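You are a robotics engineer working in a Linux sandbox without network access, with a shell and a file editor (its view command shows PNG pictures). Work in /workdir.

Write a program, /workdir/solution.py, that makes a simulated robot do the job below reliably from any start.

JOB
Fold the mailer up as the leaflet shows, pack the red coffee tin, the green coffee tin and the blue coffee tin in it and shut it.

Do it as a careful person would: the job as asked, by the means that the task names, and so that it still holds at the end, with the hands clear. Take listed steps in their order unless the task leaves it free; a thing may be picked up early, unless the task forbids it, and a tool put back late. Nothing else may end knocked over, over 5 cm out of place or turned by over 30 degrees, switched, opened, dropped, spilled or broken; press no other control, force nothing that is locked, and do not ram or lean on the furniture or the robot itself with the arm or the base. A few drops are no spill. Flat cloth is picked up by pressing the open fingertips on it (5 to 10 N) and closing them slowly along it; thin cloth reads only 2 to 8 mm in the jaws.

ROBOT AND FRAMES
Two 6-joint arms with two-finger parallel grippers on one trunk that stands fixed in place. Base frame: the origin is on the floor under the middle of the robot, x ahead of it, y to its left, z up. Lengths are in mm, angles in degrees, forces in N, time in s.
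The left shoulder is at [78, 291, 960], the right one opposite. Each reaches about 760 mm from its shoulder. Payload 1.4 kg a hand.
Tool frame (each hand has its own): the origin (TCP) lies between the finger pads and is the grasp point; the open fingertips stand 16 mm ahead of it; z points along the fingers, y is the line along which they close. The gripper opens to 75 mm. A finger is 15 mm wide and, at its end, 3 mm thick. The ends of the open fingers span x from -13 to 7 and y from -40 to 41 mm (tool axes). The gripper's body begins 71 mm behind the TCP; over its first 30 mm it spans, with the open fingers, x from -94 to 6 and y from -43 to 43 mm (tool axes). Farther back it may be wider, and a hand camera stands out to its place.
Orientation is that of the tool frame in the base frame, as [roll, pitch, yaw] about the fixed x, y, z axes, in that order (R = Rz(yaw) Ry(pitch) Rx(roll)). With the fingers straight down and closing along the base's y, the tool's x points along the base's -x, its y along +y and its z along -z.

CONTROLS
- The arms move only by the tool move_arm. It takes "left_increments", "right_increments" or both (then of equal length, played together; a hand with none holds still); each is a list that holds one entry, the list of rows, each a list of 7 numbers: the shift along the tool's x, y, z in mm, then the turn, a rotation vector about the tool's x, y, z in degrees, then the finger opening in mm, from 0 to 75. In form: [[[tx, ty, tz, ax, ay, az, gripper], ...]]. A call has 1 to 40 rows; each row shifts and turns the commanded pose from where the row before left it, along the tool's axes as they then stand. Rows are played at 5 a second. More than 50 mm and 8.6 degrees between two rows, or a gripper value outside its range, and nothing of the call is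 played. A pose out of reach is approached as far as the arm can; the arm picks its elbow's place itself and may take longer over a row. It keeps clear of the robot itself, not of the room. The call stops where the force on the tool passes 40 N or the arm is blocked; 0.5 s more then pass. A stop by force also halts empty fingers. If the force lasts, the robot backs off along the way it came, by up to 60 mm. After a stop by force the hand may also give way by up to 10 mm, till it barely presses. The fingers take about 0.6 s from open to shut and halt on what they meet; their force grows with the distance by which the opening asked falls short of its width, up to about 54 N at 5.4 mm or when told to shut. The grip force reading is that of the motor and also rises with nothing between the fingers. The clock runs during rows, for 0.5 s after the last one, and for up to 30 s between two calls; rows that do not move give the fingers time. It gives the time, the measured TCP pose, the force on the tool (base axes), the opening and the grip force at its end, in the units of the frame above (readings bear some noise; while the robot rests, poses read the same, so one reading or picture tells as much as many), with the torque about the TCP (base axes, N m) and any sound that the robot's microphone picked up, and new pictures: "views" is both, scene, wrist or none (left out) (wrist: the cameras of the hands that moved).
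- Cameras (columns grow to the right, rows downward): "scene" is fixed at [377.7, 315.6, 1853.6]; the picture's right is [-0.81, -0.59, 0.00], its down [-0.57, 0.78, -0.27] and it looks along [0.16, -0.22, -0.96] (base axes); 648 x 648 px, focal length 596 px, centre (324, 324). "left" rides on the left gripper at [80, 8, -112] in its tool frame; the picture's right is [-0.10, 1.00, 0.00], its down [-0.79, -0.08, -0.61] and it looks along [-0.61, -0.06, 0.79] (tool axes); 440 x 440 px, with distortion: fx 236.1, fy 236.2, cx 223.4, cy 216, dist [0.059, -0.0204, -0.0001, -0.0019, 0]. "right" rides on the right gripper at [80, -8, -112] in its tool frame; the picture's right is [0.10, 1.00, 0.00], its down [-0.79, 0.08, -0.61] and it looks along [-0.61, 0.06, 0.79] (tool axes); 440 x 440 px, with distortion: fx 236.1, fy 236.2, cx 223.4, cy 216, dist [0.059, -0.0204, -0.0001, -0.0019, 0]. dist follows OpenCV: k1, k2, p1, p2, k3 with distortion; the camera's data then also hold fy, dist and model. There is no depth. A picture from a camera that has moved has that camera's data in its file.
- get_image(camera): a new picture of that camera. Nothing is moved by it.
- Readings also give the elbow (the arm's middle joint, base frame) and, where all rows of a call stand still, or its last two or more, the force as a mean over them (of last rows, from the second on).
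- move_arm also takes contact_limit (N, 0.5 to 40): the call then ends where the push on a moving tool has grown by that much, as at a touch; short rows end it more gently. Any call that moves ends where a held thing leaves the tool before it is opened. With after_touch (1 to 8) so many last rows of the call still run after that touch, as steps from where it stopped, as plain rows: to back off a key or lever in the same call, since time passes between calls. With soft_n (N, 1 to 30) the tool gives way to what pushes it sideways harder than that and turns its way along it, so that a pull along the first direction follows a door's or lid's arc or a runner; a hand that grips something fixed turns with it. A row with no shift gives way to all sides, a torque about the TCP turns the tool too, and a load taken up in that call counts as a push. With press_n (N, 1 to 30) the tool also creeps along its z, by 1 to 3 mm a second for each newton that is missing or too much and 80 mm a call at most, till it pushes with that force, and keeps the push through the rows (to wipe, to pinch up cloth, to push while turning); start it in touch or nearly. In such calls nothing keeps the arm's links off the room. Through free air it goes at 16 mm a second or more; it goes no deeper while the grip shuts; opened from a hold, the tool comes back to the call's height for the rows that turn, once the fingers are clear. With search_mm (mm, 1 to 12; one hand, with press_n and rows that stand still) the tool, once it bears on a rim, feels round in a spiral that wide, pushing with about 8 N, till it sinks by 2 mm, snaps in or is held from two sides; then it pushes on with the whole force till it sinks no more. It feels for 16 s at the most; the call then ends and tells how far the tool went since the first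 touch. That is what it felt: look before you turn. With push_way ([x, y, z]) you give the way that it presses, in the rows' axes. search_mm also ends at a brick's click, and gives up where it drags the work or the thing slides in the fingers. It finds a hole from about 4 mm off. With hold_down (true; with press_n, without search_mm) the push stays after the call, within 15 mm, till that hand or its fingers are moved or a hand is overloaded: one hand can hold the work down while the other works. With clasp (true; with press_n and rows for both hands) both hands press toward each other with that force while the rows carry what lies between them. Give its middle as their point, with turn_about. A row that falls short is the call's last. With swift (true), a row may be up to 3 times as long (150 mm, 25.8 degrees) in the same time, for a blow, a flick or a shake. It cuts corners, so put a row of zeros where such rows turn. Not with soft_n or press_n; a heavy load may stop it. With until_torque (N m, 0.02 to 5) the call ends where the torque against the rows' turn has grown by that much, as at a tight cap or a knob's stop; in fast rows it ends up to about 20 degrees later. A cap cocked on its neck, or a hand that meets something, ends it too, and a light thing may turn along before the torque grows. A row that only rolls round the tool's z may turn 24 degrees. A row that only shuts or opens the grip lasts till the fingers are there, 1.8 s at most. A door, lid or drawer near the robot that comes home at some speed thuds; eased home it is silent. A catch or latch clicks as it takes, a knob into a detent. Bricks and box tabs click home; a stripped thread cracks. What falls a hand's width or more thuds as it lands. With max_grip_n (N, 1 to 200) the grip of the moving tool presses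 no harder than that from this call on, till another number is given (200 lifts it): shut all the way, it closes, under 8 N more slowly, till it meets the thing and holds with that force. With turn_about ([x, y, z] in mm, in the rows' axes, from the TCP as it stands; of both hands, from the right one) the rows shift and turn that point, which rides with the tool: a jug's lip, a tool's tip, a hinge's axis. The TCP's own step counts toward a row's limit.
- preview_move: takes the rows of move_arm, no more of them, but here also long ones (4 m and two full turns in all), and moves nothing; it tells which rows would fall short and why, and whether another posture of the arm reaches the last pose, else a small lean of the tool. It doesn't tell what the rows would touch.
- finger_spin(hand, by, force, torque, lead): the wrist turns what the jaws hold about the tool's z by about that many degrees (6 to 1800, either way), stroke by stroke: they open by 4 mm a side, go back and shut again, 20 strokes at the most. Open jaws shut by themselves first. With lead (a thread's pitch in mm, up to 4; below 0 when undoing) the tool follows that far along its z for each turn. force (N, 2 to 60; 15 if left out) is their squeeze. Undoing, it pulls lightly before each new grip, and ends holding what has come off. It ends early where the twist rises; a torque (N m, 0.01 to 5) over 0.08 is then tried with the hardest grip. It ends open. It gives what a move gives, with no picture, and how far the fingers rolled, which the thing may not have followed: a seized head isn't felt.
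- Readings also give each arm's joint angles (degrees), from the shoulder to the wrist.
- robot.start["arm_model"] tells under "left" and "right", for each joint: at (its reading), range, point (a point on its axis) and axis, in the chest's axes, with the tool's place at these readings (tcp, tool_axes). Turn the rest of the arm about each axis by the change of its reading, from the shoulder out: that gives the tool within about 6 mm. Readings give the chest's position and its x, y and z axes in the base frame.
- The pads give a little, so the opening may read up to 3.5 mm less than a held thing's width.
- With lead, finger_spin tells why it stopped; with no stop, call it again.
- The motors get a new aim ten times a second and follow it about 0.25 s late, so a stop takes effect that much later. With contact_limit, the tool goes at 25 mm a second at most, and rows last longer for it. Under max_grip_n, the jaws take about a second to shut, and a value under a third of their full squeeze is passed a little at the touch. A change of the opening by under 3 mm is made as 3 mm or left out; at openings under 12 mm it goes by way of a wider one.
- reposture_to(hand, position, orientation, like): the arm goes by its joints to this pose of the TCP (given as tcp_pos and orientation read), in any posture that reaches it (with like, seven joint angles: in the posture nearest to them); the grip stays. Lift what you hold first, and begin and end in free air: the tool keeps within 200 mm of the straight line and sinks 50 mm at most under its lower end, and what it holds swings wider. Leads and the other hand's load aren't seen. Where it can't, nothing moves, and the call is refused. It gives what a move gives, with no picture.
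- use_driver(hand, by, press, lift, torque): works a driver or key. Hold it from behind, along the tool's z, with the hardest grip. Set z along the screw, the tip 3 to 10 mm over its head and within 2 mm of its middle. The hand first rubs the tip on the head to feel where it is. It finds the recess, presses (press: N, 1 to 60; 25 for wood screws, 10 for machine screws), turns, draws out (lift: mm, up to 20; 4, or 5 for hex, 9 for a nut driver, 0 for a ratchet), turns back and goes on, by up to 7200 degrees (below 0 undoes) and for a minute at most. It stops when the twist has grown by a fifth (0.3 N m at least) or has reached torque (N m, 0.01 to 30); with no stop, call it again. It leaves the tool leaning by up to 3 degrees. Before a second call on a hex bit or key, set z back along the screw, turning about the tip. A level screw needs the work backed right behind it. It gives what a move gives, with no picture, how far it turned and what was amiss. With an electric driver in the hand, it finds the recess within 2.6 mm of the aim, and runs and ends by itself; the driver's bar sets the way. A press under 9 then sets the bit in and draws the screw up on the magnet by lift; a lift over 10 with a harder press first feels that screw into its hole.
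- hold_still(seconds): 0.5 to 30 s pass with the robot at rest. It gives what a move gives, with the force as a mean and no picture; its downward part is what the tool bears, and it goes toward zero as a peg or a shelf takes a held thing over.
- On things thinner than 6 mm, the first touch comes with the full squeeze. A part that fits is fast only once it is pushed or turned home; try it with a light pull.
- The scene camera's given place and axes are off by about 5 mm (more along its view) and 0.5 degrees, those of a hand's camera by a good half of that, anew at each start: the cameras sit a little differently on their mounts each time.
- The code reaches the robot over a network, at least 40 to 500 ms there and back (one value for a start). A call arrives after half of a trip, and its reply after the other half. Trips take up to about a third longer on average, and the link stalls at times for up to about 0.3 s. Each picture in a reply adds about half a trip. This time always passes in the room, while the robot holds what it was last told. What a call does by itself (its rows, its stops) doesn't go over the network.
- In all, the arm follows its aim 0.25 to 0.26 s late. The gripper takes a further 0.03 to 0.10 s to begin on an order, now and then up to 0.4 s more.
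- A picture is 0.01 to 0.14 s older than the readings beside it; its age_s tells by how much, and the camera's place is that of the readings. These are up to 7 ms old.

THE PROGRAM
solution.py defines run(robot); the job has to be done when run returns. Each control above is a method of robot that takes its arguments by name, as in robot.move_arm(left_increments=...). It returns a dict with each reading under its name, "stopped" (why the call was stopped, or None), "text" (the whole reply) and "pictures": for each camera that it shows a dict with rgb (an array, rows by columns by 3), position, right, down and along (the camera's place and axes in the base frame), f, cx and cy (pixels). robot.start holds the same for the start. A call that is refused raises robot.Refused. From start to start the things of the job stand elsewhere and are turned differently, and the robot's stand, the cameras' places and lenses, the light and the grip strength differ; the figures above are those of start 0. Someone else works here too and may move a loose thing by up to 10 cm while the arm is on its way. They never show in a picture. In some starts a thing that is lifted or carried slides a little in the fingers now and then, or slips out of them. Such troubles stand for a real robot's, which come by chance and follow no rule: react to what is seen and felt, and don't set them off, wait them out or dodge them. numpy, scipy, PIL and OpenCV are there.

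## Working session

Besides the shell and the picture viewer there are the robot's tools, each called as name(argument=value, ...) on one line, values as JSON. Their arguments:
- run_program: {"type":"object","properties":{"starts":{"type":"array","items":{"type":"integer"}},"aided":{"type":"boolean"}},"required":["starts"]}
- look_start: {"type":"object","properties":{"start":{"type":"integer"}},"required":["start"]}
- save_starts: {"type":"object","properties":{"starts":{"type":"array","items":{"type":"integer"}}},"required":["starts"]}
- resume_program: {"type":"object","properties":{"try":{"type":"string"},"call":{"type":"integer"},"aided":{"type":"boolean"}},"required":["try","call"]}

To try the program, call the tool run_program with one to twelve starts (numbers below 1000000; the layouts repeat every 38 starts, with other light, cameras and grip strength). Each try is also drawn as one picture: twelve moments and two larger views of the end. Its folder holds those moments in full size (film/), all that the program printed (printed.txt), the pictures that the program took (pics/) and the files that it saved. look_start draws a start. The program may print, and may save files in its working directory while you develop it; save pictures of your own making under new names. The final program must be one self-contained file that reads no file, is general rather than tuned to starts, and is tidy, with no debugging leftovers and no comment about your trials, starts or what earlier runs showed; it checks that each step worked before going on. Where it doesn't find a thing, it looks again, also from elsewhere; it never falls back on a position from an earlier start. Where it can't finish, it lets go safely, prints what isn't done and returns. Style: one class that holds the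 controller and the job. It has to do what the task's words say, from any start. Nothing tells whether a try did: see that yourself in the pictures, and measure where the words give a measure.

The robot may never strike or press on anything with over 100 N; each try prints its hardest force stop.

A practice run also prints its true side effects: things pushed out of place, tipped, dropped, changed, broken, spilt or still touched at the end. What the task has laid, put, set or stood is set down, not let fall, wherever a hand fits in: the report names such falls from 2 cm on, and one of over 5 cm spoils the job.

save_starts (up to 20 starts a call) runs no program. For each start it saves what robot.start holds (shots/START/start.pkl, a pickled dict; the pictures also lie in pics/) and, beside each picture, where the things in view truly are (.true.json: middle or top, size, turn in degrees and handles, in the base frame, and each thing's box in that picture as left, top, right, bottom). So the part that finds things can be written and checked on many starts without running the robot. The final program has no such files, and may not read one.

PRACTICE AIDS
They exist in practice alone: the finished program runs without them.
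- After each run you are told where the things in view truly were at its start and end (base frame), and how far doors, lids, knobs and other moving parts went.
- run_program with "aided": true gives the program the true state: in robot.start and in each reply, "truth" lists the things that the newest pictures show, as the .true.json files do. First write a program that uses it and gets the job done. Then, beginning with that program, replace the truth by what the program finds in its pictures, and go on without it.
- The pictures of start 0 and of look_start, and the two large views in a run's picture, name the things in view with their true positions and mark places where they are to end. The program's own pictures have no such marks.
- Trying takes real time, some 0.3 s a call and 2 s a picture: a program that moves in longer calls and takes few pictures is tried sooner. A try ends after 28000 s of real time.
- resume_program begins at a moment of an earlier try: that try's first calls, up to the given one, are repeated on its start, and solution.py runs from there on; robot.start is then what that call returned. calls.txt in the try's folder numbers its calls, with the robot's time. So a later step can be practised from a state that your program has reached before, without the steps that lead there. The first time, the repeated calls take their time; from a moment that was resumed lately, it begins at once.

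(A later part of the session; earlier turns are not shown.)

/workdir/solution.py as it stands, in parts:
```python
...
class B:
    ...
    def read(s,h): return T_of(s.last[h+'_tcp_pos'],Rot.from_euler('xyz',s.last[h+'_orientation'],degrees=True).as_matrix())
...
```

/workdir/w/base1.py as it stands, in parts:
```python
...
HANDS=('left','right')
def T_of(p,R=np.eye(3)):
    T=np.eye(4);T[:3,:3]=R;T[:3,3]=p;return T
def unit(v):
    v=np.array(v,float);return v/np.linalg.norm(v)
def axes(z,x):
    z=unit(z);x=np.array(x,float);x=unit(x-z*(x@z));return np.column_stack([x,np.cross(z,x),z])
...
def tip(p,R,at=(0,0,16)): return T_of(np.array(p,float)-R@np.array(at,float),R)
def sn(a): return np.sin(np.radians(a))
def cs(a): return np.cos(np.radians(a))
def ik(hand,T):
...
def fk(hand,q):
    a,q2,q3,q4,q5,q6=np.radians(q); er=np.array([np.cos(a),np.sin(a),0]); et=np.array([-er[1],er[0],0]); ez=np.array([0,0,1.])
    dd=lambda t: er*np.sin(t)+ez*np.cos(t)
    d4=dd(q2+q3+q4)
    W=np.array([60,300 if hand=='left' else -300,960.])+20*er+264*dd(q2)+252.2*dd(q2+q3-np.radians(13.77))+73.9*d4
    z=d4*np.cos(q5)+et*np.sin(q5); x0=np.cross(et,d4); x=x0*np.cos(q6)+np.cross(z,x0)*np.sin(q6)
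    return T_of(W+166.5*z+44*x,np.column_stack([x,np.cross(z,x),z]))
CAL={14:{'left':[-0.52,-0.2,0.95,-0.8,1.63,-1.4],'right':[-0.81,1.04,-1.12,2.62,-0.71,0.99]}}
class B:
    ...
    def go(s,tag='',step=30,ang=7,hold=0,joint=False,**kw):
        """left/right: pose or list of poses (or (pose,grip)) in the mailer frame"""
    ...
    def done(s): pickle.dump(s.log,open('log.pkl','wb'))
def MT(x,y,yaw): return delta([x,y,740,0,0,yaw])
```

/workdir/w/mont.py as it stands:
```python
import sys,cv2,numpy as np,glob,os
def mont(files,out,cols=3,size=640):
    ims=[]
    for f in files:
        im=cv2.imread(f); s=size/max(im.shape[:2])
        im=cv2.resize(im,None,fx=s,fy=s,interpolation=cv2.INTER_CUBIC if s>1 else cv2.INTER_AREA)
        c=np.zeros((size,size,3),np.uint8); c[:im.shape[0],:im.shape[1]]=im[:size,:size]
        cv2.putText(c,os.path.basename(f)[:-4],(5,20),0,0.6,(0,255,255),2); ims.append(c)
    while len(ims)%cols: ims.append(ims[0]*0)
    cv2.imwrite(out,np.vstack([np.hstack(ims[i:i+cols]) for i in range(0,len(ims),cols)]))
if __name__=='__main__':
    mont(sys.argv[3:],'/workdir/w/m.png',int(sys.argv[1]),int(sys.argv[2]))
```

```bash
cd /workdir; cut -c1-150 $(ls -d runs/* | tail -1)/log.txt | sed 's/M\[.*tilt0//'
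```

```text
1 pre l tip [-246.1   -2.1   73.7] err [-0.  -4.1  3.7] F [-0.  -0.4  0.8] w 0.0  
2 pre r tip [ 0.6 -1.4 59.3] err [ 0.6 -1.5 -0.7] F [ 0.6 -0.9  1.5] w 0.0  
3 down l tip [-247.5    0.8    7.9] err [-1.4 -1.2  1.9] F [-0.2  0.   1.2] w 0.0  
3 down r tip [-0.   0.4  7.9] err [-0.   0.3  0.9] F [ 0.1 -0.4  1. ] w 0.0  
4 down l tip [-247.3    1.5   -2.4] err [-1.3 -0.5  1.6] F [-0.  -0.3  1. ] w 0.0  
4 down r tip [-0.6 -1.9  0.2] err [-0.5 -1.6  8.2] F [ 4.2  0.  14.5] w 0.0  
5 in l tip [-238.8    0.8   -1.9] err [-13.8  -1.2   0.1] F [-6.3  1.8 -0.7] w 0.0  
6 up l tip [-238.5    0.7   10. ] err [-13.4  -1.2  -0. ] F [-4.8  1.5 -0.9] w 0.0  
   truth LIW=2.9 LOW=2.5 LWT=3.1 
7 up l tip [-236.5    1.    19.6] err [-13.5  -0.9  -0.4] F [-4.6  0.1 -0.8] w 0.0  
   truth LIW=4.5 LOW=5.3 LWT=4.8 
8 up l tip [-233.3    1.1   30.5] err [-13.3  -0.8   0.5] F [-5.6  1.8 -0.4] w 0.0  
   truth LIW=7.4 LOW=7.3 LWT=7.9 
9 hold l tip [-233.3    1.1   30.7] err [-13.3  -0.8   0.7] F [-5.4  0.9 -0.1] w 0.0  
   truth LIW=7.5 LOW=7.3 LWT=8.0 
10 dn l tip [-237.3    1.1   14.9] err [-12.2  -0.8   2.8] F [-3.4  0.2  0.7] w 0.0  
   truth LIW=5.6 LOW=2.2 LWT=5.7 
11 dn l tip [-239.2    0.9    8.6] err [-6.6 -1.   1.6] F [-1.  -2.1  1. ] w 0.0  
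   truth LIW=2.9 LOW=2.1 LWT=2.9 
12 out l tip [-254.9    2.2    7.5] err [0.2 0.2 0.5] F [ 0.6 -1.7  0.2] w 0.0  
   truth LIW=1.1 LOW=0.4 LWT=1.0 
13 pre l tip [-253.9    0.    58.1] err [ 1.2 -1.9 -1.9] F [-0.7 -0.4 -0.3] w 0.0  
14 pre l tip [-260.4   -0.8   59.8] err [-0.6  0.3 -0.2] F [-0.7  1.4  0.5] w 68.2  
15 down l tip [-260.5   -0.5    6.6] err [-0.7  0.7  0.6] F [0.3 0.9 0.7] w 68.2  
16 down l tip [-259.7   -0.6   -3.1] err [0.2 0.6 0.9] F [-0.3 -0.   2.5] w 68.2  
17 in l tip [-253.7   -0.2   -2.1] err [-12.3   1.4  -0.1] F [-7.5  1.   6.4] w 68.2  
18 lift l tip [-252.6   -1.7    4.9] err [-11.4   0.1  -1.6] F [-4.9 -2.8  1.5] w 68.2  
   truth LIW=2.8 LOW=4.3 LWT=3.1 
19 swap l tip [-245.5    0.7    5.3] err [-12.1   0.6  -1.2] F [-4.5 -3.3  1.9] w 68.2  
   truth LIW=2.8 LOW=3.9 LWT=3.1 
20 swap l tip [-256.7    4.9    4.5] err [-15.    2.3  -1.1] F [-6.4  0.5  1.3] w 68.0  
   truth LIW=3.4 LOW=3.5 LWT=3.5 
21 level l tip [-253.5    4.8   -1.8] err [-13.8   2.7  -3.4] F [-4.5  0.7  0.3] w 68.2  
   truth LIW=2.1 LOW=2.2 LWT=2.1 
22 lean l tip [-240.3    2.5    3.1] err [-12.3   2.3  -6.6] F [-4.2 -2.2  1.5] w 68.2  
   truth LIW=3.3 LOW=3.6 LWT=3.6 
23 push195 l tip [-227.5    6.1    1.6] err [-23.7   5.7  -9.8] F [-15.    0.8   4.6] w 68.2  
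   truth LIW=6.8 LWT=6.7 
24 push170 l tip [-210.1    6.8    0.8] err [-30.7   6.3 -12.4] F [-21.2  -0.6   9.8] w 68.2  
   truth LIW=7.2 LWT=6.8 
25 push150 l tip [-186.8    9.5    4. ] err [-27.6   9.  -16.3] F [-15.    0.7   1.6] w 68.2  
   truth LIW=8.4 LWT=7.8 
26 rel l tip [-238.    -0.7    7.1] err [-0.8 -0.6 -3.1] F [ 1.1 -1.4  0.7] w 68.2  
   truth LIW=1.0 LWT=0.9 
27 a70 l tip [-133.3   -1.3   41.8] err [-0.8 -1.2 -2.9] F [-1.1  1.9 -1.4] w 68.2  
   truth LIW=1.0 LWT=0.9 
28 rel l tip [-207.8   -0.7   10.8] err [-0.8 -0.7 -0.5] F [ 0.4 -0.6  0.7] w 68.2  
   truth LIW=1.0 LWT=0.9 
29 a90 l tip [-114.5    0.1   46.6] err [ 0.9  0.1 -1.1] F [-1.   1.6 -1.2] w 68.2  
   truth LIW=1.0 LWT=0.9 
30 rel l tip [-207.9    0.2    9.7] err [-0.9  0.2 -1.5] F [ 0.5 -1.3  0.9] w 68.2  
   truth LIW=1.0 LWT=0.9 
31 a110 l tip [-97.7  -1.1  42.1] err [ 0.6 -1.1 -2.7] F [-0.6  1.7 -1. ] w 68.2  
   truth LIW=1.0 LWT=0.9 
32 rel l tip [-206.5   -1.1    9.2] err [ 0.5 -1.1 -2. ] F [ 0.8 -1.4  0.8] w 68.2  
   truth LIW=1.0 LWT=0.9 
33 a125 l tip [-86.8  -1.8  37.2] err [-0.  -1.8 -1.5] F [-0.2  0.1  1. ] w 68.2  
   truth LIW=1.0 LWT=0.9 
34 rel l tip [-205.8    0.    10.8] err [ 1.2 -0.1 -0.5] F [ 0.9 -1.3  1. ] w 68.2  
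   truth LIW=1.0 LWT=0.9 
35 wait l tip [-205.9    0.1   10.7] err [ 1.2  0.  -0.6] F [ 0.7 -0.9  0.6] w 68.2  
   truth LIW=1.0 LWT=0.9 
```

```bash
cd /workdir; d=$(ls -d runs/* | tail -1); ls $d/pics | tr '\n' ' '; python3 w/mont.py 2 700 $d/pics/*_left.png
```

```text
000_left.json 000_left.png 000_right.json 000_right.png 000_scene.json 000_scene.png 008_scene.json 008_scene.png 009_scene.json 009_scene.png 010_scene.json 010_scene.png 011_scene.json 011_scene.png 012_scene.json 012_scene.png 013_scene.json 013_scene.png 014_scene.json 014_scene.png 022_scene.json 022_scene.png 023_left.json 023_left.png 023_scene.json 023_scene.png 024_scene.json 024_scene.png 025_scene.json 025_scene.png 026_left.json 026_left.png 026_scene.json 026_scene.png 027_scene.json 027_scene.png 028_scene.json 028_scene.png 029_scene.json 029_scene.png 030_scene.json 030_scene.png 031_scene.json 031_scene.png 032_scene.json 032_scene.png 033_scene.json 033_scene.png 034_scene.json 034_scene.png 035_scene.json 035_scene.png 036_scene.json 036_scene.png 037_scene.json 037_scene.png 038_scene.json 038_scene.png 039_scene.json 039_scene.png 
```

View /workdir/w/m.png

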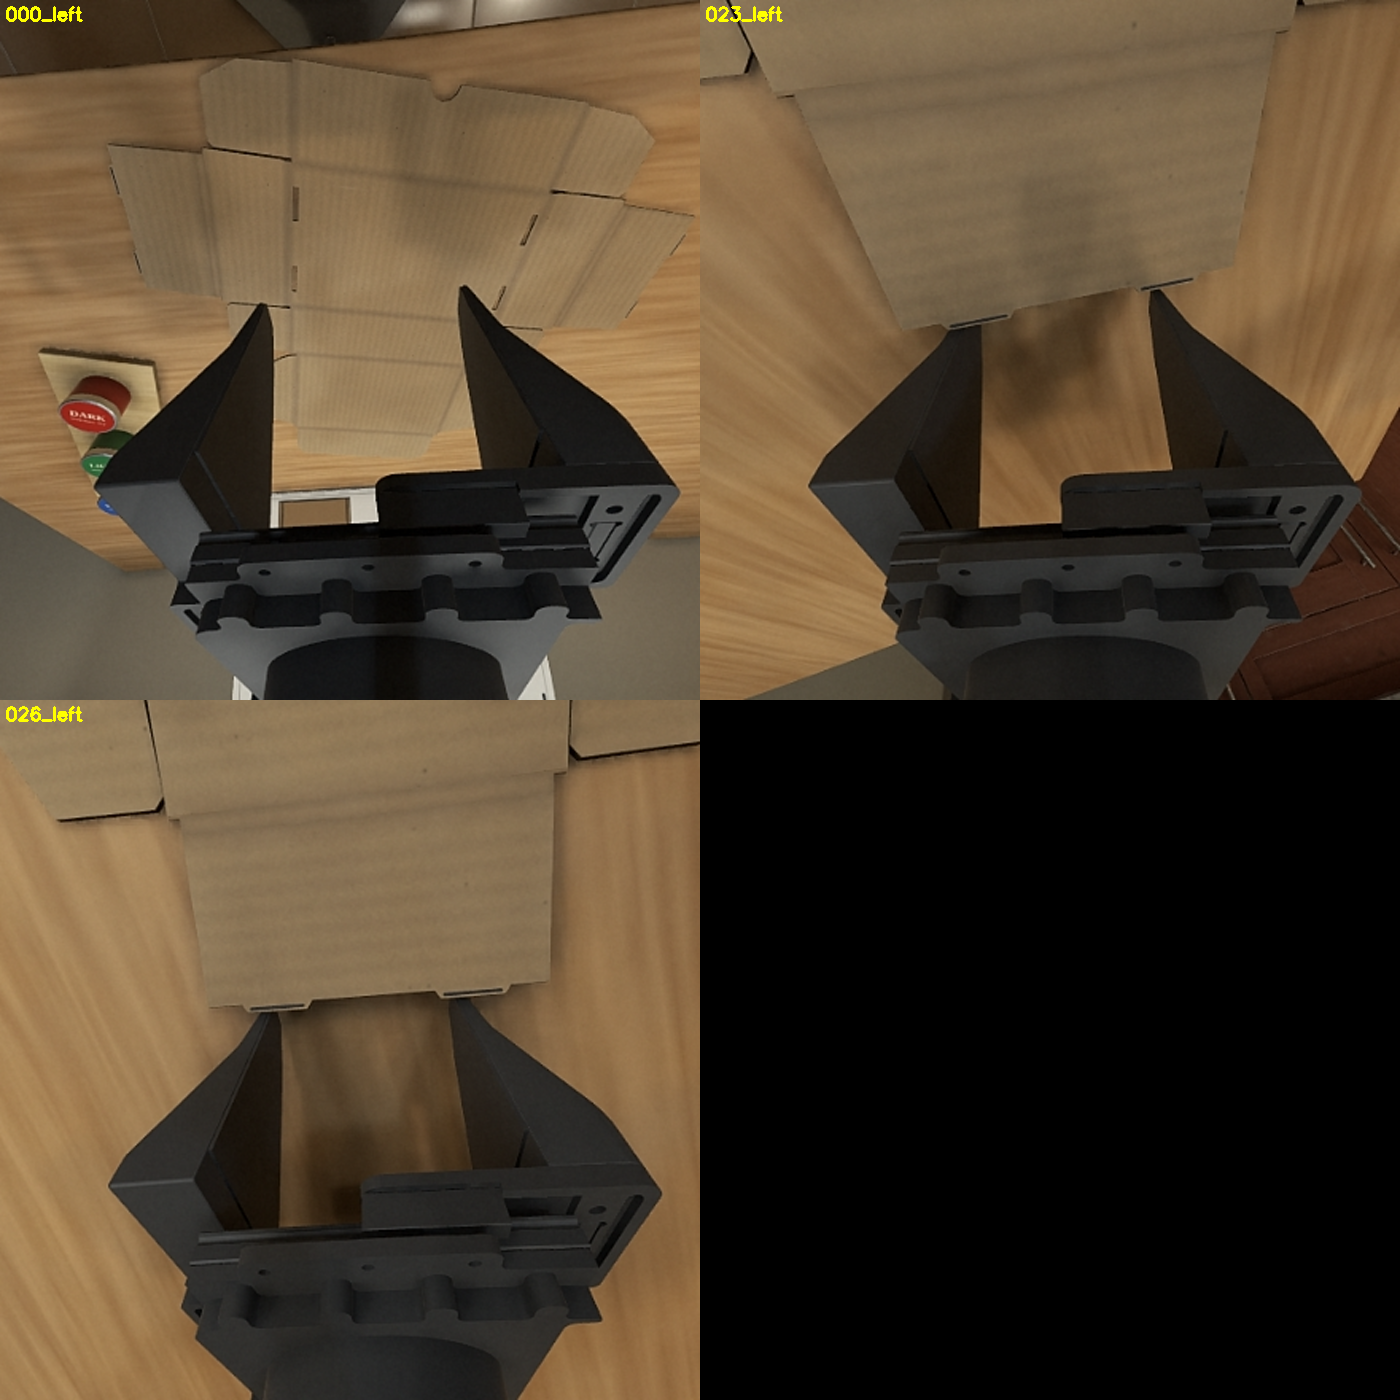

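```bash
cd /workdir; cat w/base1.py - > solution.py <<'E'
def run(robot):
    b=B(robot,MT(351.6,65.8,-102),CAL[14])
    W=68
    def P(A,Bp,lean=0):
        A=np.array(A,float)*[-1,1,1];Bp=np.array(Bp,float)*[-1,1,1]; y=unit(A-Bp)
        z=np.array([sn(lean),0,-cs(lean)]); z=unit(z-y*(y@z)); R=np.column_stack([np.cross(y,z),y,z])
        return tip((A+Bp)/2,R,at=(8,0,16))
    H=lambda z: tip([0,0,z],axes([-sn(10),0,-cs(10)],[0,-1,0]))
    b.go('pre',left=(P([247,-35,60],[257,35,60]),W),joint=True)
    b.go('pre',right=(H(60),0),joint=True)
    b.go('down',right=H(7),left=P([247,-35,6],[257,35,6]),step=15,hold=2)
    b.go('down',right=H(-8),left=P([247,-35,-4],[257,35,-4]),step=4,hold=2)
    b.go('in',left=P([225,-35,-2.5],[240,35,-2.5]),step=3,hold=2)
    b.go('lift',left=P([225,-34,16],[240,34,-1]),step=2,ang=1.5,views='scene')
    b.go('swap',left=P([225,-34,16],[224,34,-1]),step=2,ang=2,views='scene')
    b.go('swap',left=P([238,-34,16],[222,34,0]),step=2,ang=2,views='scene')
    for a,l in((8,5),(12,12),(16,22),(20,28)):
        u=108.3+63.1*cs(a)+6.8*cs(2*a)+62.8*cs(3*a)-14-16*sn(l); z=63.1*sn(a)+6.8*sn(2*a)+62.8*sn(3*a)-16*cs(l)
        b.go('arc%d'%a,left=P([u+14,-34,z+12],[u,34,z],l),step=4,ang=3,views='scene')
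    if abs([t for t in b.last['truth'] if t['name']=='mailer left outer wall'][0]['now'])<2: return b.done()
    for u,z in((165,50),(150,35)):
        b.go('push%d'%u,left=P([u,-35,z],[u,35,z],28),step=5,hold=3,views='scene')
    arc=lambda a,r=50,l=28: P([108.3+r*cs(a),-35,1.5+r*sn(a)],[108.3+r*cs(a),35,1.5+r*sn(a)],l)
    b.go('rel',left=P([215,-35,16],[215,35,16],28),step=6,hold=3,views='scene')
    b.go('up',left=P([190,-35,40],[190,35,40],28),step=6,hold=3,views='scene')
    for a in(70,90,110,125):
        b.go('a%d'%a,left=[arc(x) for x in np.linspace(40,a,6)],step=10,hold=3,views='scene')
        b.go('rel',left=[arc(x) for x in np.linspace(a,25,6)]+[P([190,-35,25],[190,35,25],28)],step=8,hold=3,views='scene')
    b.go('wait',left=None,hold=39,views='scene')
    b.done()
E
python3 w/mock.py 14; cat > w/lg.sh <<'E'
cut -c1-${1:-150} $(ls -d /workdir/runs/* | tail -1)/log.txt | sed 's/,741.0//; s/tilt0//' | awk '/^time_s/{skip=1} /^[0-9]+ |^   truth|^  !!|^#/{skip=0} !skip' | sed -z 's/ *\n   truth/ |/g; s/  */ /g'
E
chmod +x w/lg.sh
```

```text
mock time 81
```

run_program(starts=[14], aided=true)

```text
start 14: the program ran to its end; ended at 83 s after 25 calls; force stops 0; side effects: mailer is still touched; picture: runs/016_start14/film.png
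truly, at the start (base frame, mm): mailer middle [353.0, 66.0, 741.0], turned -102.0 degrees; coffee tin middle [488.0, -280.0, 768.0], turned 64.0 degrees; mailer inside top [357.0, 65.0, 743.0], turned -102.0 degrees; coffee tin middle [579.0, -307.0, 768.0], turned 73.0 degrees; coffee tin middle [670.0, -334.0, 768.0], turned 82.0 degrees; mailer front wall middle [258.0, 86.0, 741.0], turned to 0.0 degrees (shut 90.0, open 0.0); mailer right front ear middle [231.0, -46.0, 741.0], turned to -0.0 degrees (shut 90.0, open 0.0); mailer right outer wall middle [324.0, -71.0, 741.0], turned to 0.0 degrees (shut 90.0, open 0.0); mailer right wall top middle [317.0, -106.0, 741.0], turned to 0.0 degrees (shut 90.0, open 0.0); mailer right inner wall middle [310.0, -139.0, 741.0], turned to 0.0 degrees (shut 90.0, open 0.0); mailer back wall middle [449.0, 45.0, 741.0], turned to -0.0 degrees (shut 90.0, open 0.0); mailer right back ear middle [420.0, -86.0, 741.0], turned to 0.0 degrees (shut 90.0, open 0.0); mailer left front ear middle [286.0, 217.0, 741.0], turned to -0.0 degrees (shut 90.0, open 0.0); mailer left outer wall middle [382.0, 202.0, 741.0], turned to 0.0 degrees (shut 90.0, open 0.0); mailer left wall top middle [389.0, 237.0, 741.0], turned to 0.0 degrees (shut 90.0, open 0.0); mailer left back ear middle [476.0, 177.0, 741.0], turned to 0.0 degrees (shut 90.0, open 0.0)
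truly, at the end (base frame, mm): mailer middle [353.0, 66.0, 741.0], turned -102.0 degrees; coffee tin middle [488.0, -280.0, 768.0], turned 64.0 degrees; mailer inside top [357.0, 65.0, 743.0], turned -102.0 degrees; coffee tin middle [579.0, -307.0, 768.0], turned 73.0 degrees; coffee tin middle [670.0, -334.0, 768.0], turned 82.0 degrees; mailer left wall top middle [382.0, 202.0, 800.0], turned to 4.8 degrees (shut 90.0, open 0.0); mailer left outer wall middle [379.0, 186.0, 769.0], turned to 61.8 degrees (shut 90.0, open 0.0); mailer left inner wall middle [383.0, 206.0, 834.0], turned to 18.8 degrees (shut 90.0, open 0.0); mailer back wall middle [449.0, 45.0, 741.0], turned to 0.0 degrees (shut 90.0, open 0.0); mailer front wall middle [257.0, 86.0, 741.0], turned to 0.0 degrees (shut 90.0, open 0.0); mailer left back ear middle [476.0, 178.0, 741.0], turned to 0.0 degrees (shut 90.0, open 0.0); mailer left front ear middle [286.0, 218.0, 741.0], turned to 0.0 degrees (shut 90.0, open 0.0); mailer right outer wall middle [324.0, -71.0, 741.0], turned to 0.0 degrees (shut 90.0, open 0.0); mailer right back ear middle [420.0, -86.0, 742.0], turned to 0.0 degrees (shut 90.0, open 0.0); mailer right front ear middle [231.0, -46.0, 742.0], turned to 0.0 degrees (shut 90.0, open 0.0); mailer right wall top middle [317.0, -105.0, 741.0], turned to -0.0 degrees (shut 90.0, open 0.0)
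truly, parts that move: mailer front wall turns from 90 (shut) to 0 (open) degrees: 0 at the start, 0 to 0 on the way, 0 at the end; mailer right front ear turns from 90 (shut) to 0 (open) degrees: -0 at the start, -0 to -0 on the way, 0 at the end; mailer right outer wall turns from 90 (shut) to 0 (open) degrees: 0 at the start, 0 to 0 on the way, 0 at the end; mailer right wall top turns from 90 (shut) to 0 (open) degrees: 0 at the start, 0 to 0 on the way, -0 at the end; mailer right inner wall turns from 90 (shut) to 0 (open) degrees: 0 at the start, 0 to 0 on the way, 0 at the end; mailer back wall turns from 90 (shut) to 0 (open) degrees: -0 at the start, -0 to -0 on the way, 0 at the end; mailer right back ear turns from 90 (shut) to 0 (open) degrees: 0 at the start, 0 to 0 on the way, 0 at the end; mailer left front ear turns from 90 (shut) to 0 (open) degrees: -0 at the start, -0 to -0 on the way, 0 at the end
```

```bash
cd /workdir; w/lg.sh
```

```text
1 pre l tip [-259.2 -1.6 62.9] err [ 0.8 -0.4 2.9] F [-1.1 1.1 0.8] w 68.0 
2 pre r tip [ 1.7 -1. 59.7] err [ 1.6 -1. -0.3] F [-0.3 -0.6 1. ] w 0.0 
3 down l tip [-260.1 -0.3 7.5] err [-0.1 0.9 1.5] F [-0.4 -0.1 1.4] w 68.0 
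3 down r tip [0.2 0.5 7.6] err [0.2 0.4 0.6] F [-0.1 -0.3 1.2] w 0.0 
4 down l tip [-260.3 -0.1 -2.6] err [-0.3 1.1 1.4] F [-0.1 -0.4 1.1] w 68.0 
4 down r tip [-0.2 -1.6 0.2] err [-0.1 -1.4 8.2] F [ 3.9 0.3 14.7] w 0.0 
5 in l tip [-253.4 -0.7 -2.4] err [-12.2 1. 0.1] F [-6.2 -1.1 7. ] w 68.0 
6 lift l tip [-252.3 -2. 5.7] err [-11.1 -0.3 -1.8] F [-2.6 -4.8 0.8] w 68.0 | LIW=2.6 LOW=4.1 LWT=2.9 M[353.0, 66.0, 741.0],-102.0,
7 swap l tip [-245.7 0.7 6.1] err [-12.3 0.6 -1.4] F [-5.1 -1.3 2.3] w 68.0 | LIW=0.9 LWT=0.7 M[353.0, 65.0, 741.0],-102.0,
8 swap l tip [-253.6 3.4 6.9] err [-14.8 1.5 -1.2] F [-6. 2.6 -0.4] w 68.0 | LIW=0.9 LWT=0.7 M[353.0, 65.0, 741.0],-102.0,
9 arc8 l tip [-251. 2.8 21.4] err [-15.6 1.2 -4.1] F [-5.6 3. 0.1] w 68.0 | LIW=3.9 LOW=4.0 LWT=4.2 M[353.0, 65.0, 741.0],-102.0,
10 arc12 l tip [-245.4 2.7 36.4] err [-19.4 1.4 -4.9] F [-8. 2.6 0.1] w 67.8 | LIW=10.5 LOW=4.2 LWT=10.8 M[353.0, 65.0, 741.0],-102.0,
11 arc16 l tip [-219.9 2.6 53.5] err [-8.1 1.5 -2.2] F [-1.9 -3.9 2.1] w 68.0 | LIW=40.9 LWT=18.7 M[353.0, 65.0, 741.0],-102.0,
12 arc20 l tip [-203. 2.1 64.9] err [-5.9 1.3 -3.4] F [-1.5 -1.6 1.7] w 68.0 | LIW=43.4 LOW=11.2 LWT=18.1 M[353.0, 65.0, 741.0],-102.0,
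13 push165 l tip [-176.9 0.7 40.8] err [-4.5 0.8 -5.2] F [-2.8 1.3 -1.3] w 68.0 | LIW=26.2 LOW=30.0 LWT=10.9 M[353.0, 65.0, 741.0],-102.0,
14 push150 l tip [-164.4 4.2 27.5] err [-6.9 4. -3.5] F [-5.4 -0.9 2.6] w 68.0 | LIW=20.3 LOW=35.7 LWT=8.7 M[353.0, 65.0, 741.0],-102.0,
15 rel l tip [-221.3 2. 12.3] err [0.8 2. 0.1] F [ 1.3 -1.3 1.1] w 68.0 | LIW=20.3 LOW=14.7 LWT=6.5 M[353.0, 65.0, 741.0],-102.0,
16 up l tip [-199.3 1. 34. ] err [-2.1 1. -2.1] F [-2.1 1.5 -1. ] w 68.0 | LIW=23.8 LOW=20.2 LWT=8.2 M[353.0, 66.0, 741.0],-102.0,
17 a70 l tip [-138.3 3.2 41.4] err [-5.5 3.1 -3.2] F [-2.7 0.4 -0.3] w 68.0 | LIW=20.1 LOW=62.2 LWT=6.5 M[353.0, 65.0, 741.0],-102.0,
18 rel l tip [-198.3 1.4 22.2] err [-1.2 1.4 0.9] F [ 0.5 -0.8 1.4] w 68.0 | LIW=20.1 LOW=29.0 LWT=6.5 M[353.0, 66.0, 741.0],-102.0,
19 a90 l tip [-119.4 0.8 45.6] err [-3.8 0.8 -2. ] F [-2.7 1.4 -1.3] w 68.0 | LIW=20.2 LOW=83.7 LWT=6.6 M[353.0, 66.0, 741.0],-102.0,
20 rel l tip [-196.1 -1.2 21.4] err [ 0.9 -1.2 0.1] F [ 0.6 -1.1 0.7] w 68.0 | LIW=20.2 LOW=40.6 LWT=6.6 M[353.0, 66.0, 741.0],-102.0,
21 a110 l tip [-103.1 -1.6 40.6] err [-4.6 -1.7 -4. ] F [-2.6 1.7 -0.5] w 68.0 | LIW=20.1 LOW=103.6 LWT=6.5 M[353.0, 66.0, 741.0],-102.0,
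22 rel l tip [-196.1 0.6 21.2] err [ 1. 0.6 -0.1] F [ 1. -1.4 0.9] w 68.0 | LIW=20.1 LOW=51.9 LWT=6.5 M[353.0, 66.0, 741.0],-102.0,
23 a125 l tip [-90.2 -0.5 35.4] err [-3.3 -0.5 -3.1] F [-5.3 0.6 3.1] w 68.0 | LIW=18.7 LOW=120.1 LWT=4.7 M[353.0, 66.0, 741.0],-102.0,
24 rel l tip [-195.1 -0. 19.8] err [ 1.9 -0. -1.4] F [ 1.1 -1.8 1. ] w 68.0 | LIW=18.8 LOW=61.8 LWT=4.8 M[353.0, 66.0, 741.0],-102.0,
25 wait l tip [-195.2 0.1 19.7] err [ 1.8 0.1 -1.5] F [ 0.8 -1. 0.7] w 68.0 | LIW=18.8 LOW=61.8 LWT=4.8 M[353.0, 66.0, 741.0],-102.0,
```

```bash
cd /workdir; cat w/base1.py - > solution.py <<'E'
def ang(b,n):
    r=[t for t in b.last['truth'] if t['name']=='mailer '+n]
    return r[0]['now'] if r else None
def run(robot):
    b=B(robot,MT(351.6,65.8,-102),CAL[14])
    def P(v,z,l=8,u=-50):
        R=axes([0,sn(l),-cs(l)],[-1,0,0]); sy=-np.sign(R[1,1])
        return tip([u,v,z],R,at=(2,sy*37.5,16))
    H=lambda z: tip([75,25,z],axes([-sn(20),0,-cs(20)],[0,-1,0]))
    b.go('pre',right=(H(60),0),joint=True)
    b.go('pre',left=(P(-134,60),75),joint=True)
    b.go('down',right=H(7),left=P(-134,6),step=15,hold=2)
    b.go('down',right=H(-9),left=P(-134,-3),step=4,hold=2)
    b.go('in',left=[P(-128,-2.5),P(-114,-2)],step=3,hold=2,views='scene')
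    for a in(4,8,12,16,20,26,35,45):
        b.go('a%d'%a,left=P(-66.5-62*cs(a)+14*(1 if a<30 else .7),62*sn(a)-2),step=2,views='scene')
        if a>10 and abs(ang(b,'front wall') or 9)<a/3: break
    else:
        arc=lambda a,r=42: P(-66.5-r*cs(a)-2*sn(a),1.5+r*sn(a)-2*cs(a),8-8*min(1,max(0,a-90)/40))
        b.go('a90',left=arc(90),step=5,views='scene')
        for a in(130,150,165,178):
            b.go('a%d'%a,left=[arc(x) for x in np.linspace(90,a,6)],step=8,hold=3,views='scene')
            b.go('rel',left=[arc(x) for x in np.linspace(a,90,5)]+[P(-125,42)],step=8,hold=3,views='scene')
        b.go('again',left=[arc(x) for x in np.linspace(90,178,6)],step=8,hold=3,views='scene')
        b.go('wait',left=None,hold=39);b.go('wait',left=None,hold=39,views='scene')
        b.go('rel',left=[arc(x) for x in np.linspace(178,90,5)]+[P(-125,42)],step=8,hold=3,views='scene')
        b.go('wait',left=None,hold=39,views='scene')
    b.done()
E
python3 w/mock.py 14
```

```text
mock time 102
```

run_program(starts=[14], aided=true)

```text
start 14: the program ran to its end; ended at 20 s after 12 calls; force stops 0; side effects: none; picture: runs/017_start14/film.png
truly, at the start (base frame, mm): mailer middle [353.0, 66.0, 741.0], turned -102.0 degrees; coffee tin middle [488.0, -280.0, 768.0], turned 64.0 degrees; mailer inside top [357.0, 65.0, 743.0], turned -102.0 degrees; coffee tin middle [579.0, -307.0, 768.0], turned 73.0 degrees; coffee tin middle [670.0, -334.0, 768.0], turned 82.0 degrees; mailer front wall middle [258.0, 86.0, 741.0], turned to 0.0 degrees (shut 90.0, open 0.0); mailer right front ear middle [231.0, -46.0, 741.0], turned to -0.0 degrees (shut 90.0, open 0.0); mailer right outer wall middle [324.0, -71.0, 741.0], turned to 0.0 degrees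 (shut 90.0, open 0.0); mailer right wall top middle [317.0, -106.0, 741.0], turned to 0.0 degrees (shut 90.0, open 0.0); mailer right inner wall middle [310.0, -139.0, 741.0], turned to 0.0 degrees (shut 90.0, open 0.0); mailer back wall middle [449.0, 45.0, 741.0], turned to -0.0 degrees (shut 90.0, open 0.0); mailer right back ear middle [420.0, -86.0, 741.0], turned to 0.0 degrees (shut 90.0, open 0.0); mailer left front ear middle [286.0, 217.0, 741.0], turned to -0.0 degrees (shut 90.0, open 0.0); mailer left outer wall middle [382.0, 202.0, 741.0], turned to 0.0 degrees (shut 90.0, open 0.0); mailer left wall top middle [389.0, 237.0, 741.0], turned to 0.0 degrees (shut 90.0, open 0.0); mailer left back ear middle [476.0, 177.0, 741.0], turned to 0.0 degrees (shut 90.0, open 0.0)
truly, at the end (base frame, mm): mailer middle [353.0, 66.0, 741.0], turned -102.0 degrees; coffee tin middle [488.0, -280.0, 768.0], turned 64.0 degrees; mailer inside top [357.0, 65.0, 743.0], turned -102.0 degrees; coffee tin middle [579.0, -307.0, 768.0], turned 73.0 degrees; coffee tin middle [670.0, -334.0, 768.0], turned 82.0 degrees; mailer right outer wall middle [324.0, -71.0, 741.0], turned to 0.0 degrees (shut 90.0, open 0.0); mailer right back ear middle [420.0, -86.0, 741.0], turned to 0.0 degrees (shut 90.0, open 0.0); mailer right wall top middle [317.0, -106.0, 741.0], turned to 0.0 degrees (shut 90.0, open 0.0); mailer back wall middle [449.0, 45.0, 741.0], turned to -0.0 degrees (shut 90.0, open 0.0); mailer right inner wall middle [310.0, -139.0, 741.0], turned to 0.0 degrees (shut 90.0, open 0.0); mailer right front ear middle [231.0, -46.0, 741.0], turned to -0.0 degrees (shut 90.0, open 0.0); mailer front wall middle [258.0, 86.0, 741.0], turned to 0.0 degrees (shut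 90.0, open 0.0); mailer right lid wing middle [520.0, -93.0, 741.0], turned to 0.0 degrees (shut 90.0, open 0.0); mailer lid middle [543.0, 25.0, 741.0], turned to 0.0 degrees (shut 90.0, open 0.0); mailer left outer wall middle [382.0, 202.0, 741.0], turned to 0.0 degrees (shut 90.0, open 0.0); mailer left back ear middle [476.0, 177.0, 741.0], turned to 0.0 degrees (shut 90.0, open 0.0)
truly, parts that move: mailer front wall turns from 90 (shut) to 0 (open) degrees: 0 at the start, 0 to 0 on the way, 0 at the end; mailer right front ear turns from 90 (shut) to 0 (open) degrees: -0 at the start, -0 to -0 on the way, -0 at the end; mailer right outer wall turns from 90 (shut) to 0 (open) degrees: 0 at the start, 0 to 0 on the way, 0 at the end; mailer right wall top turns from 90 (shut) to 0 (open) degrees: 0 at the start, 0 to 0 on the way, 0 at the end; mailer right inner wall turns from 90 (shut) to 0 (open) degrees: 0 at the start, 0 to 0 on the way, 0 at the end; mailer back wall turns from 90 (shut) to 0 (open) degrees: -0 at the start, -0 to -0 on the way, -0 at the end; mailer right back ear turns from 90 (shut) to 0 (open) degrees: 0 at the start, 0 to 0 on the way, 0 at the end; mailer left front ear turns from 90 (shut) to 0 (open) degrees: -0 at the start, -0 to -0 on the way, -0 at the end
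```

```bash
cd /workdir; w/lg.sh
```

```text
 !! pre right hand out of reach, approached as far as the arm can: row 14 (row 14: the arm would meet the other arm; short by 4.0 mm and 0.0 degrees)
1 pre r tip [79.1 23.5 64.9] err [ 4. -1.5 5. ] F [-0.3 -0.4 1.5] w 0.0 
 !! pre left hand out of reach, approached as far as the arm can: row 3 (row 3: the arm would meet the other arm; short by 8.0 mm and 5.0 degrees)
2 pre l tip [ 46.6 -72.3 177.3] err [ 95. 26.3 112.2] F [-1.1 -0.5 -1.1] w 75.0 
 !! down left hand out of reach, approached as far as the arm can: row 1 (row 1: the arm would meet the other arm; short by 8.0 mm and 0.0 degrees)
3 down l tip [ 46.4 -72.1 172.1] err [ 94.7 26.5 161. ] F [-0.8 -0.7 1. ] w 75.0 
3 down r tip [78.2 23.7 50.5] err [ 3.1 -1.3 43.5] F [ 0.8 -0.5 2.4] w 0.0 
4 down l tip [ 47.7 -72. 163.2] err [ 96. 26.6 161.2] F [-0.7 0. 0.5] w 75.0 
4 down r tip [78.9 26.2 33.2] err [ 3.8 1.2 42.2] F [-0.1 -0.4 1.3] w 0.0 
5 in l tip [ 28.1 -73.5 160.2] err [ 76.4 5.1 157.2] F [2.1 2.2 0.1] w 75.0 | M[353.0, 66.0, 741.0],-102.0,
6 a4 l tip [ 28.4 -73.8 163.9] err [ 76.8 5.2 156.5] F [ 0.4 0.1 -0.2] w 75.0 | M[353.0, 66.0, 741.0],-102.0,
7 a8 l tip [ 28.2 -73.2 170.3] err [ 76.6 5.3 158.6] F [-0.7 -0.9 -1.6] w 75.0 | M[353.0, 66.0, 741.0],-102.0,
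8 a12 l tip [ 26.3 -72.5 173.5] err [ 74.7 5.2 157.6] F [-0.4 -1.9 -1.2] w 75.0 | M[353.0, 66.0, 741.0],-102.0,
9 a16 l tip [ 24.9 -73. 177.9] err [ 73.3 3.7 157.7] F [-0. -0.3 -0.6] w 75.0 | M[353.0, 66.0, 741.0],-102.0,
10 a20 l tip [ 24.1 -72.7 181.7] err [ 72.5 2.7 157.4] F [ 0.2 -0.9 -0.1] w 75.0 | M[353.0, 66.0, 741.0],-102.0,
11 a26 l tip [ 20. -72.8 186.7] err [ 68.4 0. 156.4] F [ 0.5 -0.2 -1.4] w 75.0 | M[353.0, 66.0, 741.0],-102.0,
12 a35 l tip [ 18.1 -73.1 194.3] err [ 66.5 -1. 155.6] F [-0.6 0.2 -0.6] w 75.0 | M[353.0, 66.0, 741.0],-102.0,
```

```bash
cd /workdir; python3 - <<'E'
s=open('solution.py').read()
a="""    b.go('pre',right=(H(60),0),joint=True)
    b.go('pre',left=(P(-134,60),75),joint=True)
"""
s=s.replace(a,"""    b.go('pre',left=(P(-134,60),75),joint=True)
    b.go('pre',right=(H(60),0),joint=True)
""").replace("u=-50","u=-70").replace("tip([75,25,z],axes([-sn(20),0,-cs(20)]","tip([80,25,z],axes([-sn(25),0,-cs(25)]")
open('solution.py','w').write(s)
E
python3 w/mock.py 14
```

```text
mock time 102
```

run_program(starts=[14], aided=true)

```text
start 14: the program ran to its end; ended at 19 s after 8 calls; force stops 0; side effects: mailer is still touched; picture: runs/018_start14/film.png
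truly, at the start (base frame, mm): mailer middle [353.0, 66.0, 741.0], turned -102.0 degrees; coffee tin middle [488.0, -280.0, 768.0], turned 64.0 degrees; mailer inside top [357.0, 65.0, 743.0], turned -102.0 degrees; coffee tin middle [579.0, -307.0, 768.0], turned 73.0 degrees; coffee tin middle [670.0, -334.0, 768.0], turned 82.0 degrees; mailer front wall middle [258.0, 86.0, 741.0], turned to 0.0 degrees (shut 90.0, open 0.0); mailer right front ear middle [231.0, -46.0, 741.0], turned to -0.0 degrees (shut 90.0, open 0.0); mailer right outer wall middle [324.0, -71.0, 741.0], turned to 0.0 degrees (shut 90.0, open 0.0); mailer right wall top middle [317.0, -106.0, 741.0], turned to 0.0 degrees (shut 90.0, open 0.0); mailer right inner wall middle [310.0, -139.0, 741.0], turned to 0.0 degrees (shut 90.0, open 0.0); mailer back wall middle [449.0, 45.0, 741.0], turned to -0.0 degrees (shut 90.0, open 0.0); mailer right back ear middle [420.0, -86.0, 741.0], turned to 0.0 degrees (shut 90.0, open 0.0); mailer left front ear middle [286.0, 217.0, 741.0], turned to -0.0 degrees (shut 90.0, open 0.0); mailer left outer wall middle [382.0, 202.0, 741.0], turned to 0.0 degrees (shut 90.0, open 0.0); mailer left wall top middle [389.0, 237.0, 741.0], turned to 0.0 degrees (shut 90.0, open 0.0); mailer left back ear middle [476.0, 177.0, 741.0], turned to 0.0 degrees (shut 90.0, open 0.0)
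truly, at the end (base frame, mm): mailer middle [357.0, 71.0, 741.0], turned -104.0 degrees; coffee tin middle [488.0, -280.0, 768.0], turned 64.0 degrees; mailer inside top [361.0, 70.0, 743.0], turned -104.0 degrees; coffee tin middle [579.0, -307.0, 768.0], turned 73.0 degrees; coffee tin middle [670.0, -334.0, 768.0], turned 82.0 degrees; mailer right outer wall middle [324.0, -65.0, 742.0], turned to 0.0 degrees (shut 90.0, open 0.0); mailer front wall middle [262.0, 94.0, 742.0], turned to 1.2 degrees (shut 90.0, open 0.0); mailer left front ear middle [294.0, 225.0, 742.0], turned to 0.0 degrees (shut 90.0, open 0.0); mailer right back ear middle [419.0, -83.0, 742.0], turned to 0.0 degrees (shut 90.0, open 0.0); mailer right wall top middle [316.0, -99.0, 742.0], turned to -0.0 degrees (shut 90.0, open 0.0); mailer back wall middle [452.0, 48.0, 741.0], turned to 0.0 degrees (shut 90.0, open 0.0); mailer left outer wall middle [389.0, 207.0, 742.0], turned to 0.0 degrees (shut 90.0, open 0.0); mailer right inner wall middle [308.0, -133.0, 742.0], turned to -0.0 degrees (shut 90.0, open 0.0); mailer right front ear middle [231.0, -38.0, 742.0], turned to 0.0 degrees (shut 90.0, open 0.0); mailer left wall top middle [398.0, 241.0, 742.0], turned to 0.0 degrees (shut 90.0, open 0.0); mailer right lid wing middle [519.0, -92.0, 742.0], turned to 0.0 degrees (shut 90.0, open 0.0)
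truly, parts that move: mailer front wall turns from 90 (shut) to 0 (open) degrees: 0 at the start, 0 to 1.6 on the way, 1.2 at the end; mailer right front ear turns from 90 (shut) to 0 (open) degrees: -0 at the start, -0 to -0 on the way, 0 at the end; mailer right outer wall turns from 90 (shut) to 0 (open) degrees: 0 at the start, 0 to 0 on the way, 0 at the end; mailer right wall top turns from 90 (shut) to 0 (open) degrees: 0 at the start, 0 to 0 on the way, -0 at the end; mailer right inner wall turns from 90 (shut) to 0 (open) degrees: 0 at the start, 0 to 0 on the way, -0 at the end; mailer back wall turns from 90 (shut) to 0 (open) degrees: -0 at the start, -0 to -0 on the way, 0 at the end; mailer right back ear turns from 90 (shut) to 0 (open) degrees: 0 at the start, 0 to 0 on the way, 0 at the end; mailer left front ear turns from 90 (shut) to 0 (open) degrees: -0 at the start, -0 to -0 on the way, 0 at the end
```

```bash
cd /workdir; w/lg.sh
```

```text
1 pre l tip [-67.7 -97.5 67.8] err [ 0.4 -0.5 2.6] F [ 1. 1.2 -0.5] w 75.0 
2 pre r tip [80.3 25.4 60.6] err [0.3 0.4 0.6] F [ 2. -2. 0.9] w 0.0 
3 down l tip [-67.9 -95.6 13.1] err [0.1 1.3 1.9] F [ 0. -0.1 1.4] w 75.0 
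3 down r tip [80.6 25.2 7.7] err [0.5 0.2 0.7] F [ 0.3 -0.4 0.9] w 0.0 
4 down l tip [-68. -96.5 3.5] err [0. 0.4 1.3] F [-0.6 -0.6 1. ] w 75.0 
4 down r tip [76.3 22.8 -0. ] err [-3.3 -1.8 8.8] F [ 7.4 1.2 16.9] w 0.0 
5 in l tip [-70.5 -90.5 1.4] err [ -2.4 -12.9 -1.7] F [-0.3 -4.5 2.4] w 75.0 | M[355.0, 70.0, 741.0],-103.0,
6 a4 l tip [-71.1 -89.1 5.3] err [ -3. -11.2 -2.2] F [ 0.9 -1.4 -1.9] w 75.0 | FW=1.6 M[356.0, 70.0, 741.0],-103.0,
7 a8 l tip [-67.1 -80.1 11.4] err [ 0.8 -3.2 -0.4] F [ 0.9 -0.4 -0.9] w 75.0 | FW=1.2 M[357.0, 71.0, 741.0],-104.0,
8 a12 l tip [-66.4 -76.7 16. ] err [ 1.5 -0.7 -0.1] F [-0.6 -0.6 -1.8] w 75.0 | FW=1.2 M[357.0, 71.0, 741.0],-104.0,
```

```bash
cd /workdir; cat > w/t6.py <<'E'
import sys,glob; exec(open('/workdir/w/base1.py').read())
np.set_printoptions(precision=2,suppress=True,linewidth=200)
def jac(h,q):
    T=fk(h,q); J=np.zeros((6,6))
    for i in range(6):
        d=np.zeros(6); d[i]=.01; T2=fk(h,q+d)
        J[:3,i]=(T2-T)[:3,3]/1000/np.radians(.01); J[3:,i]=Rot.from_matrix(T2[:3,:3]@T[:3,:3].T).as_rotvec()/np.radians(.01)
    return J
D={h:[] for h in HANDS}
for r in('006','007','009','011','012','014','015','016','018'):
    for tag,cmd,l in pickle.load(open(glob.glob(f'runs/{r}_*')[0]+'/log.pkl','rb')):
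        for h in HANDS:
            if h+'_tcp_pos' not in l: continue
            T=T_of(l[h+'_tcp_pos'],Rot.from_euler('xyz',l[h+'_orientation'],degrees=True).as_matrix())
            q=ik(h,T)[0]; dq=q-ik(h,cmd[h])[0]
            tau=jac(h,q).T@np.r_[l[h+'_contact_force'],l[h+'_torque']]
            if abs(dq).max()<12: D[h].append(np.r_[dq,tau,int(r)])
for h in HANDS:
    A=np.array(D[h]); print(h,len(A))
    for i in range(6):
        x,y=A[:,i],A[:,6+i]; w=np.ones(len(x))
        for _ in range(10):
            c=np.polyfit(x,y,1,w=w); e=y-np.polyval(c,x); w=1/(1+(e/(2*np.median(abs(e))))**2)**.5
        print(i,'K Nm/rad',round(np.degrees(c[0]),1),'off',round(c[1],3),'res',np.percentile(abs(e),[50,90]),'range',x.min().round(1),x.max().round(1))
A=np.array(D['left']); print(A[np.argsort(-abs(A[:,6:12]).sum(1))[:12]])
E
python3 w/t6.py
```

```text
left 180
0 K Nm/rad 194.2 off 0.177 res [0.34 0.88] range -0.3 1.4
1 K Nm/rad 85.2 off -0.787 res [1.1  3.27] range -4.2 0.6
2 K Nm/rad 61.5 off -0.498 res [0.76 1.64] range -1.8 1.3
3 K Nm/rad 11.2 off -0.004 res [0.23 0.65] range -4.5 4.0
4 K Nm/rad 13.8 off -0.037 res [0.09 0.22] range -1.9 9.5
5 K Nm/rad 9.0 off -0.016 res [0.04 0.11] range -1.0 4.5
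right 180
0 K Nm/rad 231.5 off -0.41 res [0.55 1.48] range -0.5 0.3
1 K Nm/rad 420.5 off 0.651 res [0.73 2.42] range -1.1 0.8
2 K Nm/rad 178.5 off -0.974 res [0.53 1.97] range -0.6 0.9
3 K Nm/rad 10.2 off 0.094 res [0.14 0.36] range -0.5 5.1
4 K Nm/rad 13.3 off 0.044 res [0.08 0.17] range -6.5 2.3
5 K Nm/rad 10.4 off 0.013 res [0.03 0.07] range -2.8 0.3
[[ 1.4  -0.96 -1.53 -1.77  9.51  4.45  7.8  -8.61 -6.32 -0.46  2.18  0.69 14.  ]
 [ 1.22 -0.34 -1.8  -1.23  6.85  3.33  6.89 -7.22 -5.72 -0.66  1.72  0.45 14.  ]
 [ 1.18 -0.87 -0.01 -4.16  7.83  0.91  7.1  -4.44 -3.87 -0.83  2.02  0.15 15.  ]
 [ 1.   -0.45 -0.26 -3.45  5.38  0.3   4.77 -2.45 -2.79 -0.89  1.34 -0.05 15.  ]
 [ 0.81  0.04 -0.3  -4.55  7.59  0.89  4.85 -1.8  -2.42 -1.02  1.63  0.1  15.  ]
 [ 0.01 -1.31 -0.51  1.63 -0.32 -0.14  0.3  -5.54 -3.79 -0.35 -0.15 -0.2  11.  ]
 [ 0.12 -0.84 -0.61  2.35  0.22 -0.07  0.92 -5.53 -2.8   0.46  0.13  0.03  9.  ]
 [ 0.09 -0.84 -0.64  2.38  0.22 -0.1   0.74 -5.63 -2.89  0.43  0.07 -0.    9.  ]
 [ 0.09 -0.84 -0.64  2.38  0.22 -0.1   1.15 -5.3  -2.23  0.86  0.22 -0.    9.  ]
 [ 0.16 -0.88 -0.59  2.55  0.45 -0.04  0.61 -5.7  -2.95  0.43  0.04  0.03  9.  ]
 [ 0.16 -0.88 -0.59  2.55  0.45 -0.04  0.91 -5.43 -2.55  0.66  0.11 -0.03  9.  ]
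 [ 0.16 -0.88 -0.59  2.55  0.45 -0.04  0.9  -5.31 -2.65  0.49  0.2   0.01  9.  ]]
```

```bash
cd /workdir; sed -i "s/'011','012',//" w/t6.py; sed -i '$d' w/t6.py; cat >> w/t6.py <<'E'
A=np.array(D['left']+D['right'])
for i in range(6):
    x,y=A[:,i],A[:,6+i]; m=abs(y)>np.percentile(abs(y),60); c=np.polyfit(y[m],x[m],1); print(i,'inverse fit K',round(np.degrees(1/c[0]),1),'off deg',round(c[1],2),'res',np.percentile(abs(x-np.polyval(c,y)),[50,90]))
E
python3 w/t6.py
```

```text
left 152
0 K Nm/rad 214.9 off 0.183 res [0.33 0.95] range -0.3 1.4
1 K Nm/rad 266.3 off -0.804 res [0.6  1.94] range -1.4 0.6
2 K Nm/rad 65.0 off -0.534 res [0.84 1.57] range -1.8 1.3
3 K Nm/rad 14.0 off 0.0 res [0.18 0.55] range -4.5 2.5
4 K Nm/rad 13.9 off -0.044 res [0.09 0.2 ] range -1.1 9.5
5 K Nm/rad 9.0 off -0.018 res [0.04 0.11] range -1.0 4.5
right 152
0 K Nm/rad 303.5 off -0.399 res [0.31 1.05] range -0.5 0.3
1 K Nm/rad 409.4 off 0.308 res [0.52 1.75] range -1.1 0.8
2 K Nm/rad 175.0 off -0.944 res [0.75 2.03] range -0.6 0.9
3 K Nm/rad 10.5 off 0.078 res [0.14 0.36] range -0.5 5.1
4 K Nm/rad 13.3 off 0.055 res [0.08 0.17] range -6.5 2.3
5 K Nm/rad 10.3 off 0.009 res [0.02 0.08] range -2.8 0.3
0 inverse fit K 355.8 off deg 0.05 res [0.06 0.21]
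1 inverse fit K 751.3 off deg -0.41 res [0.2  0.61]
2 inverse fit K 298.2 off deg 0.14 res [0.23 0.65]
3 inverse fit K 23.5 off deg 0.29 res [0.55 1.67]
4 inverse fit K 13.8 off deg -0.15 res [0.38 0.88]
5 inverse fit K 11.9 off deg 0.08 res [0.2  0.48]
```

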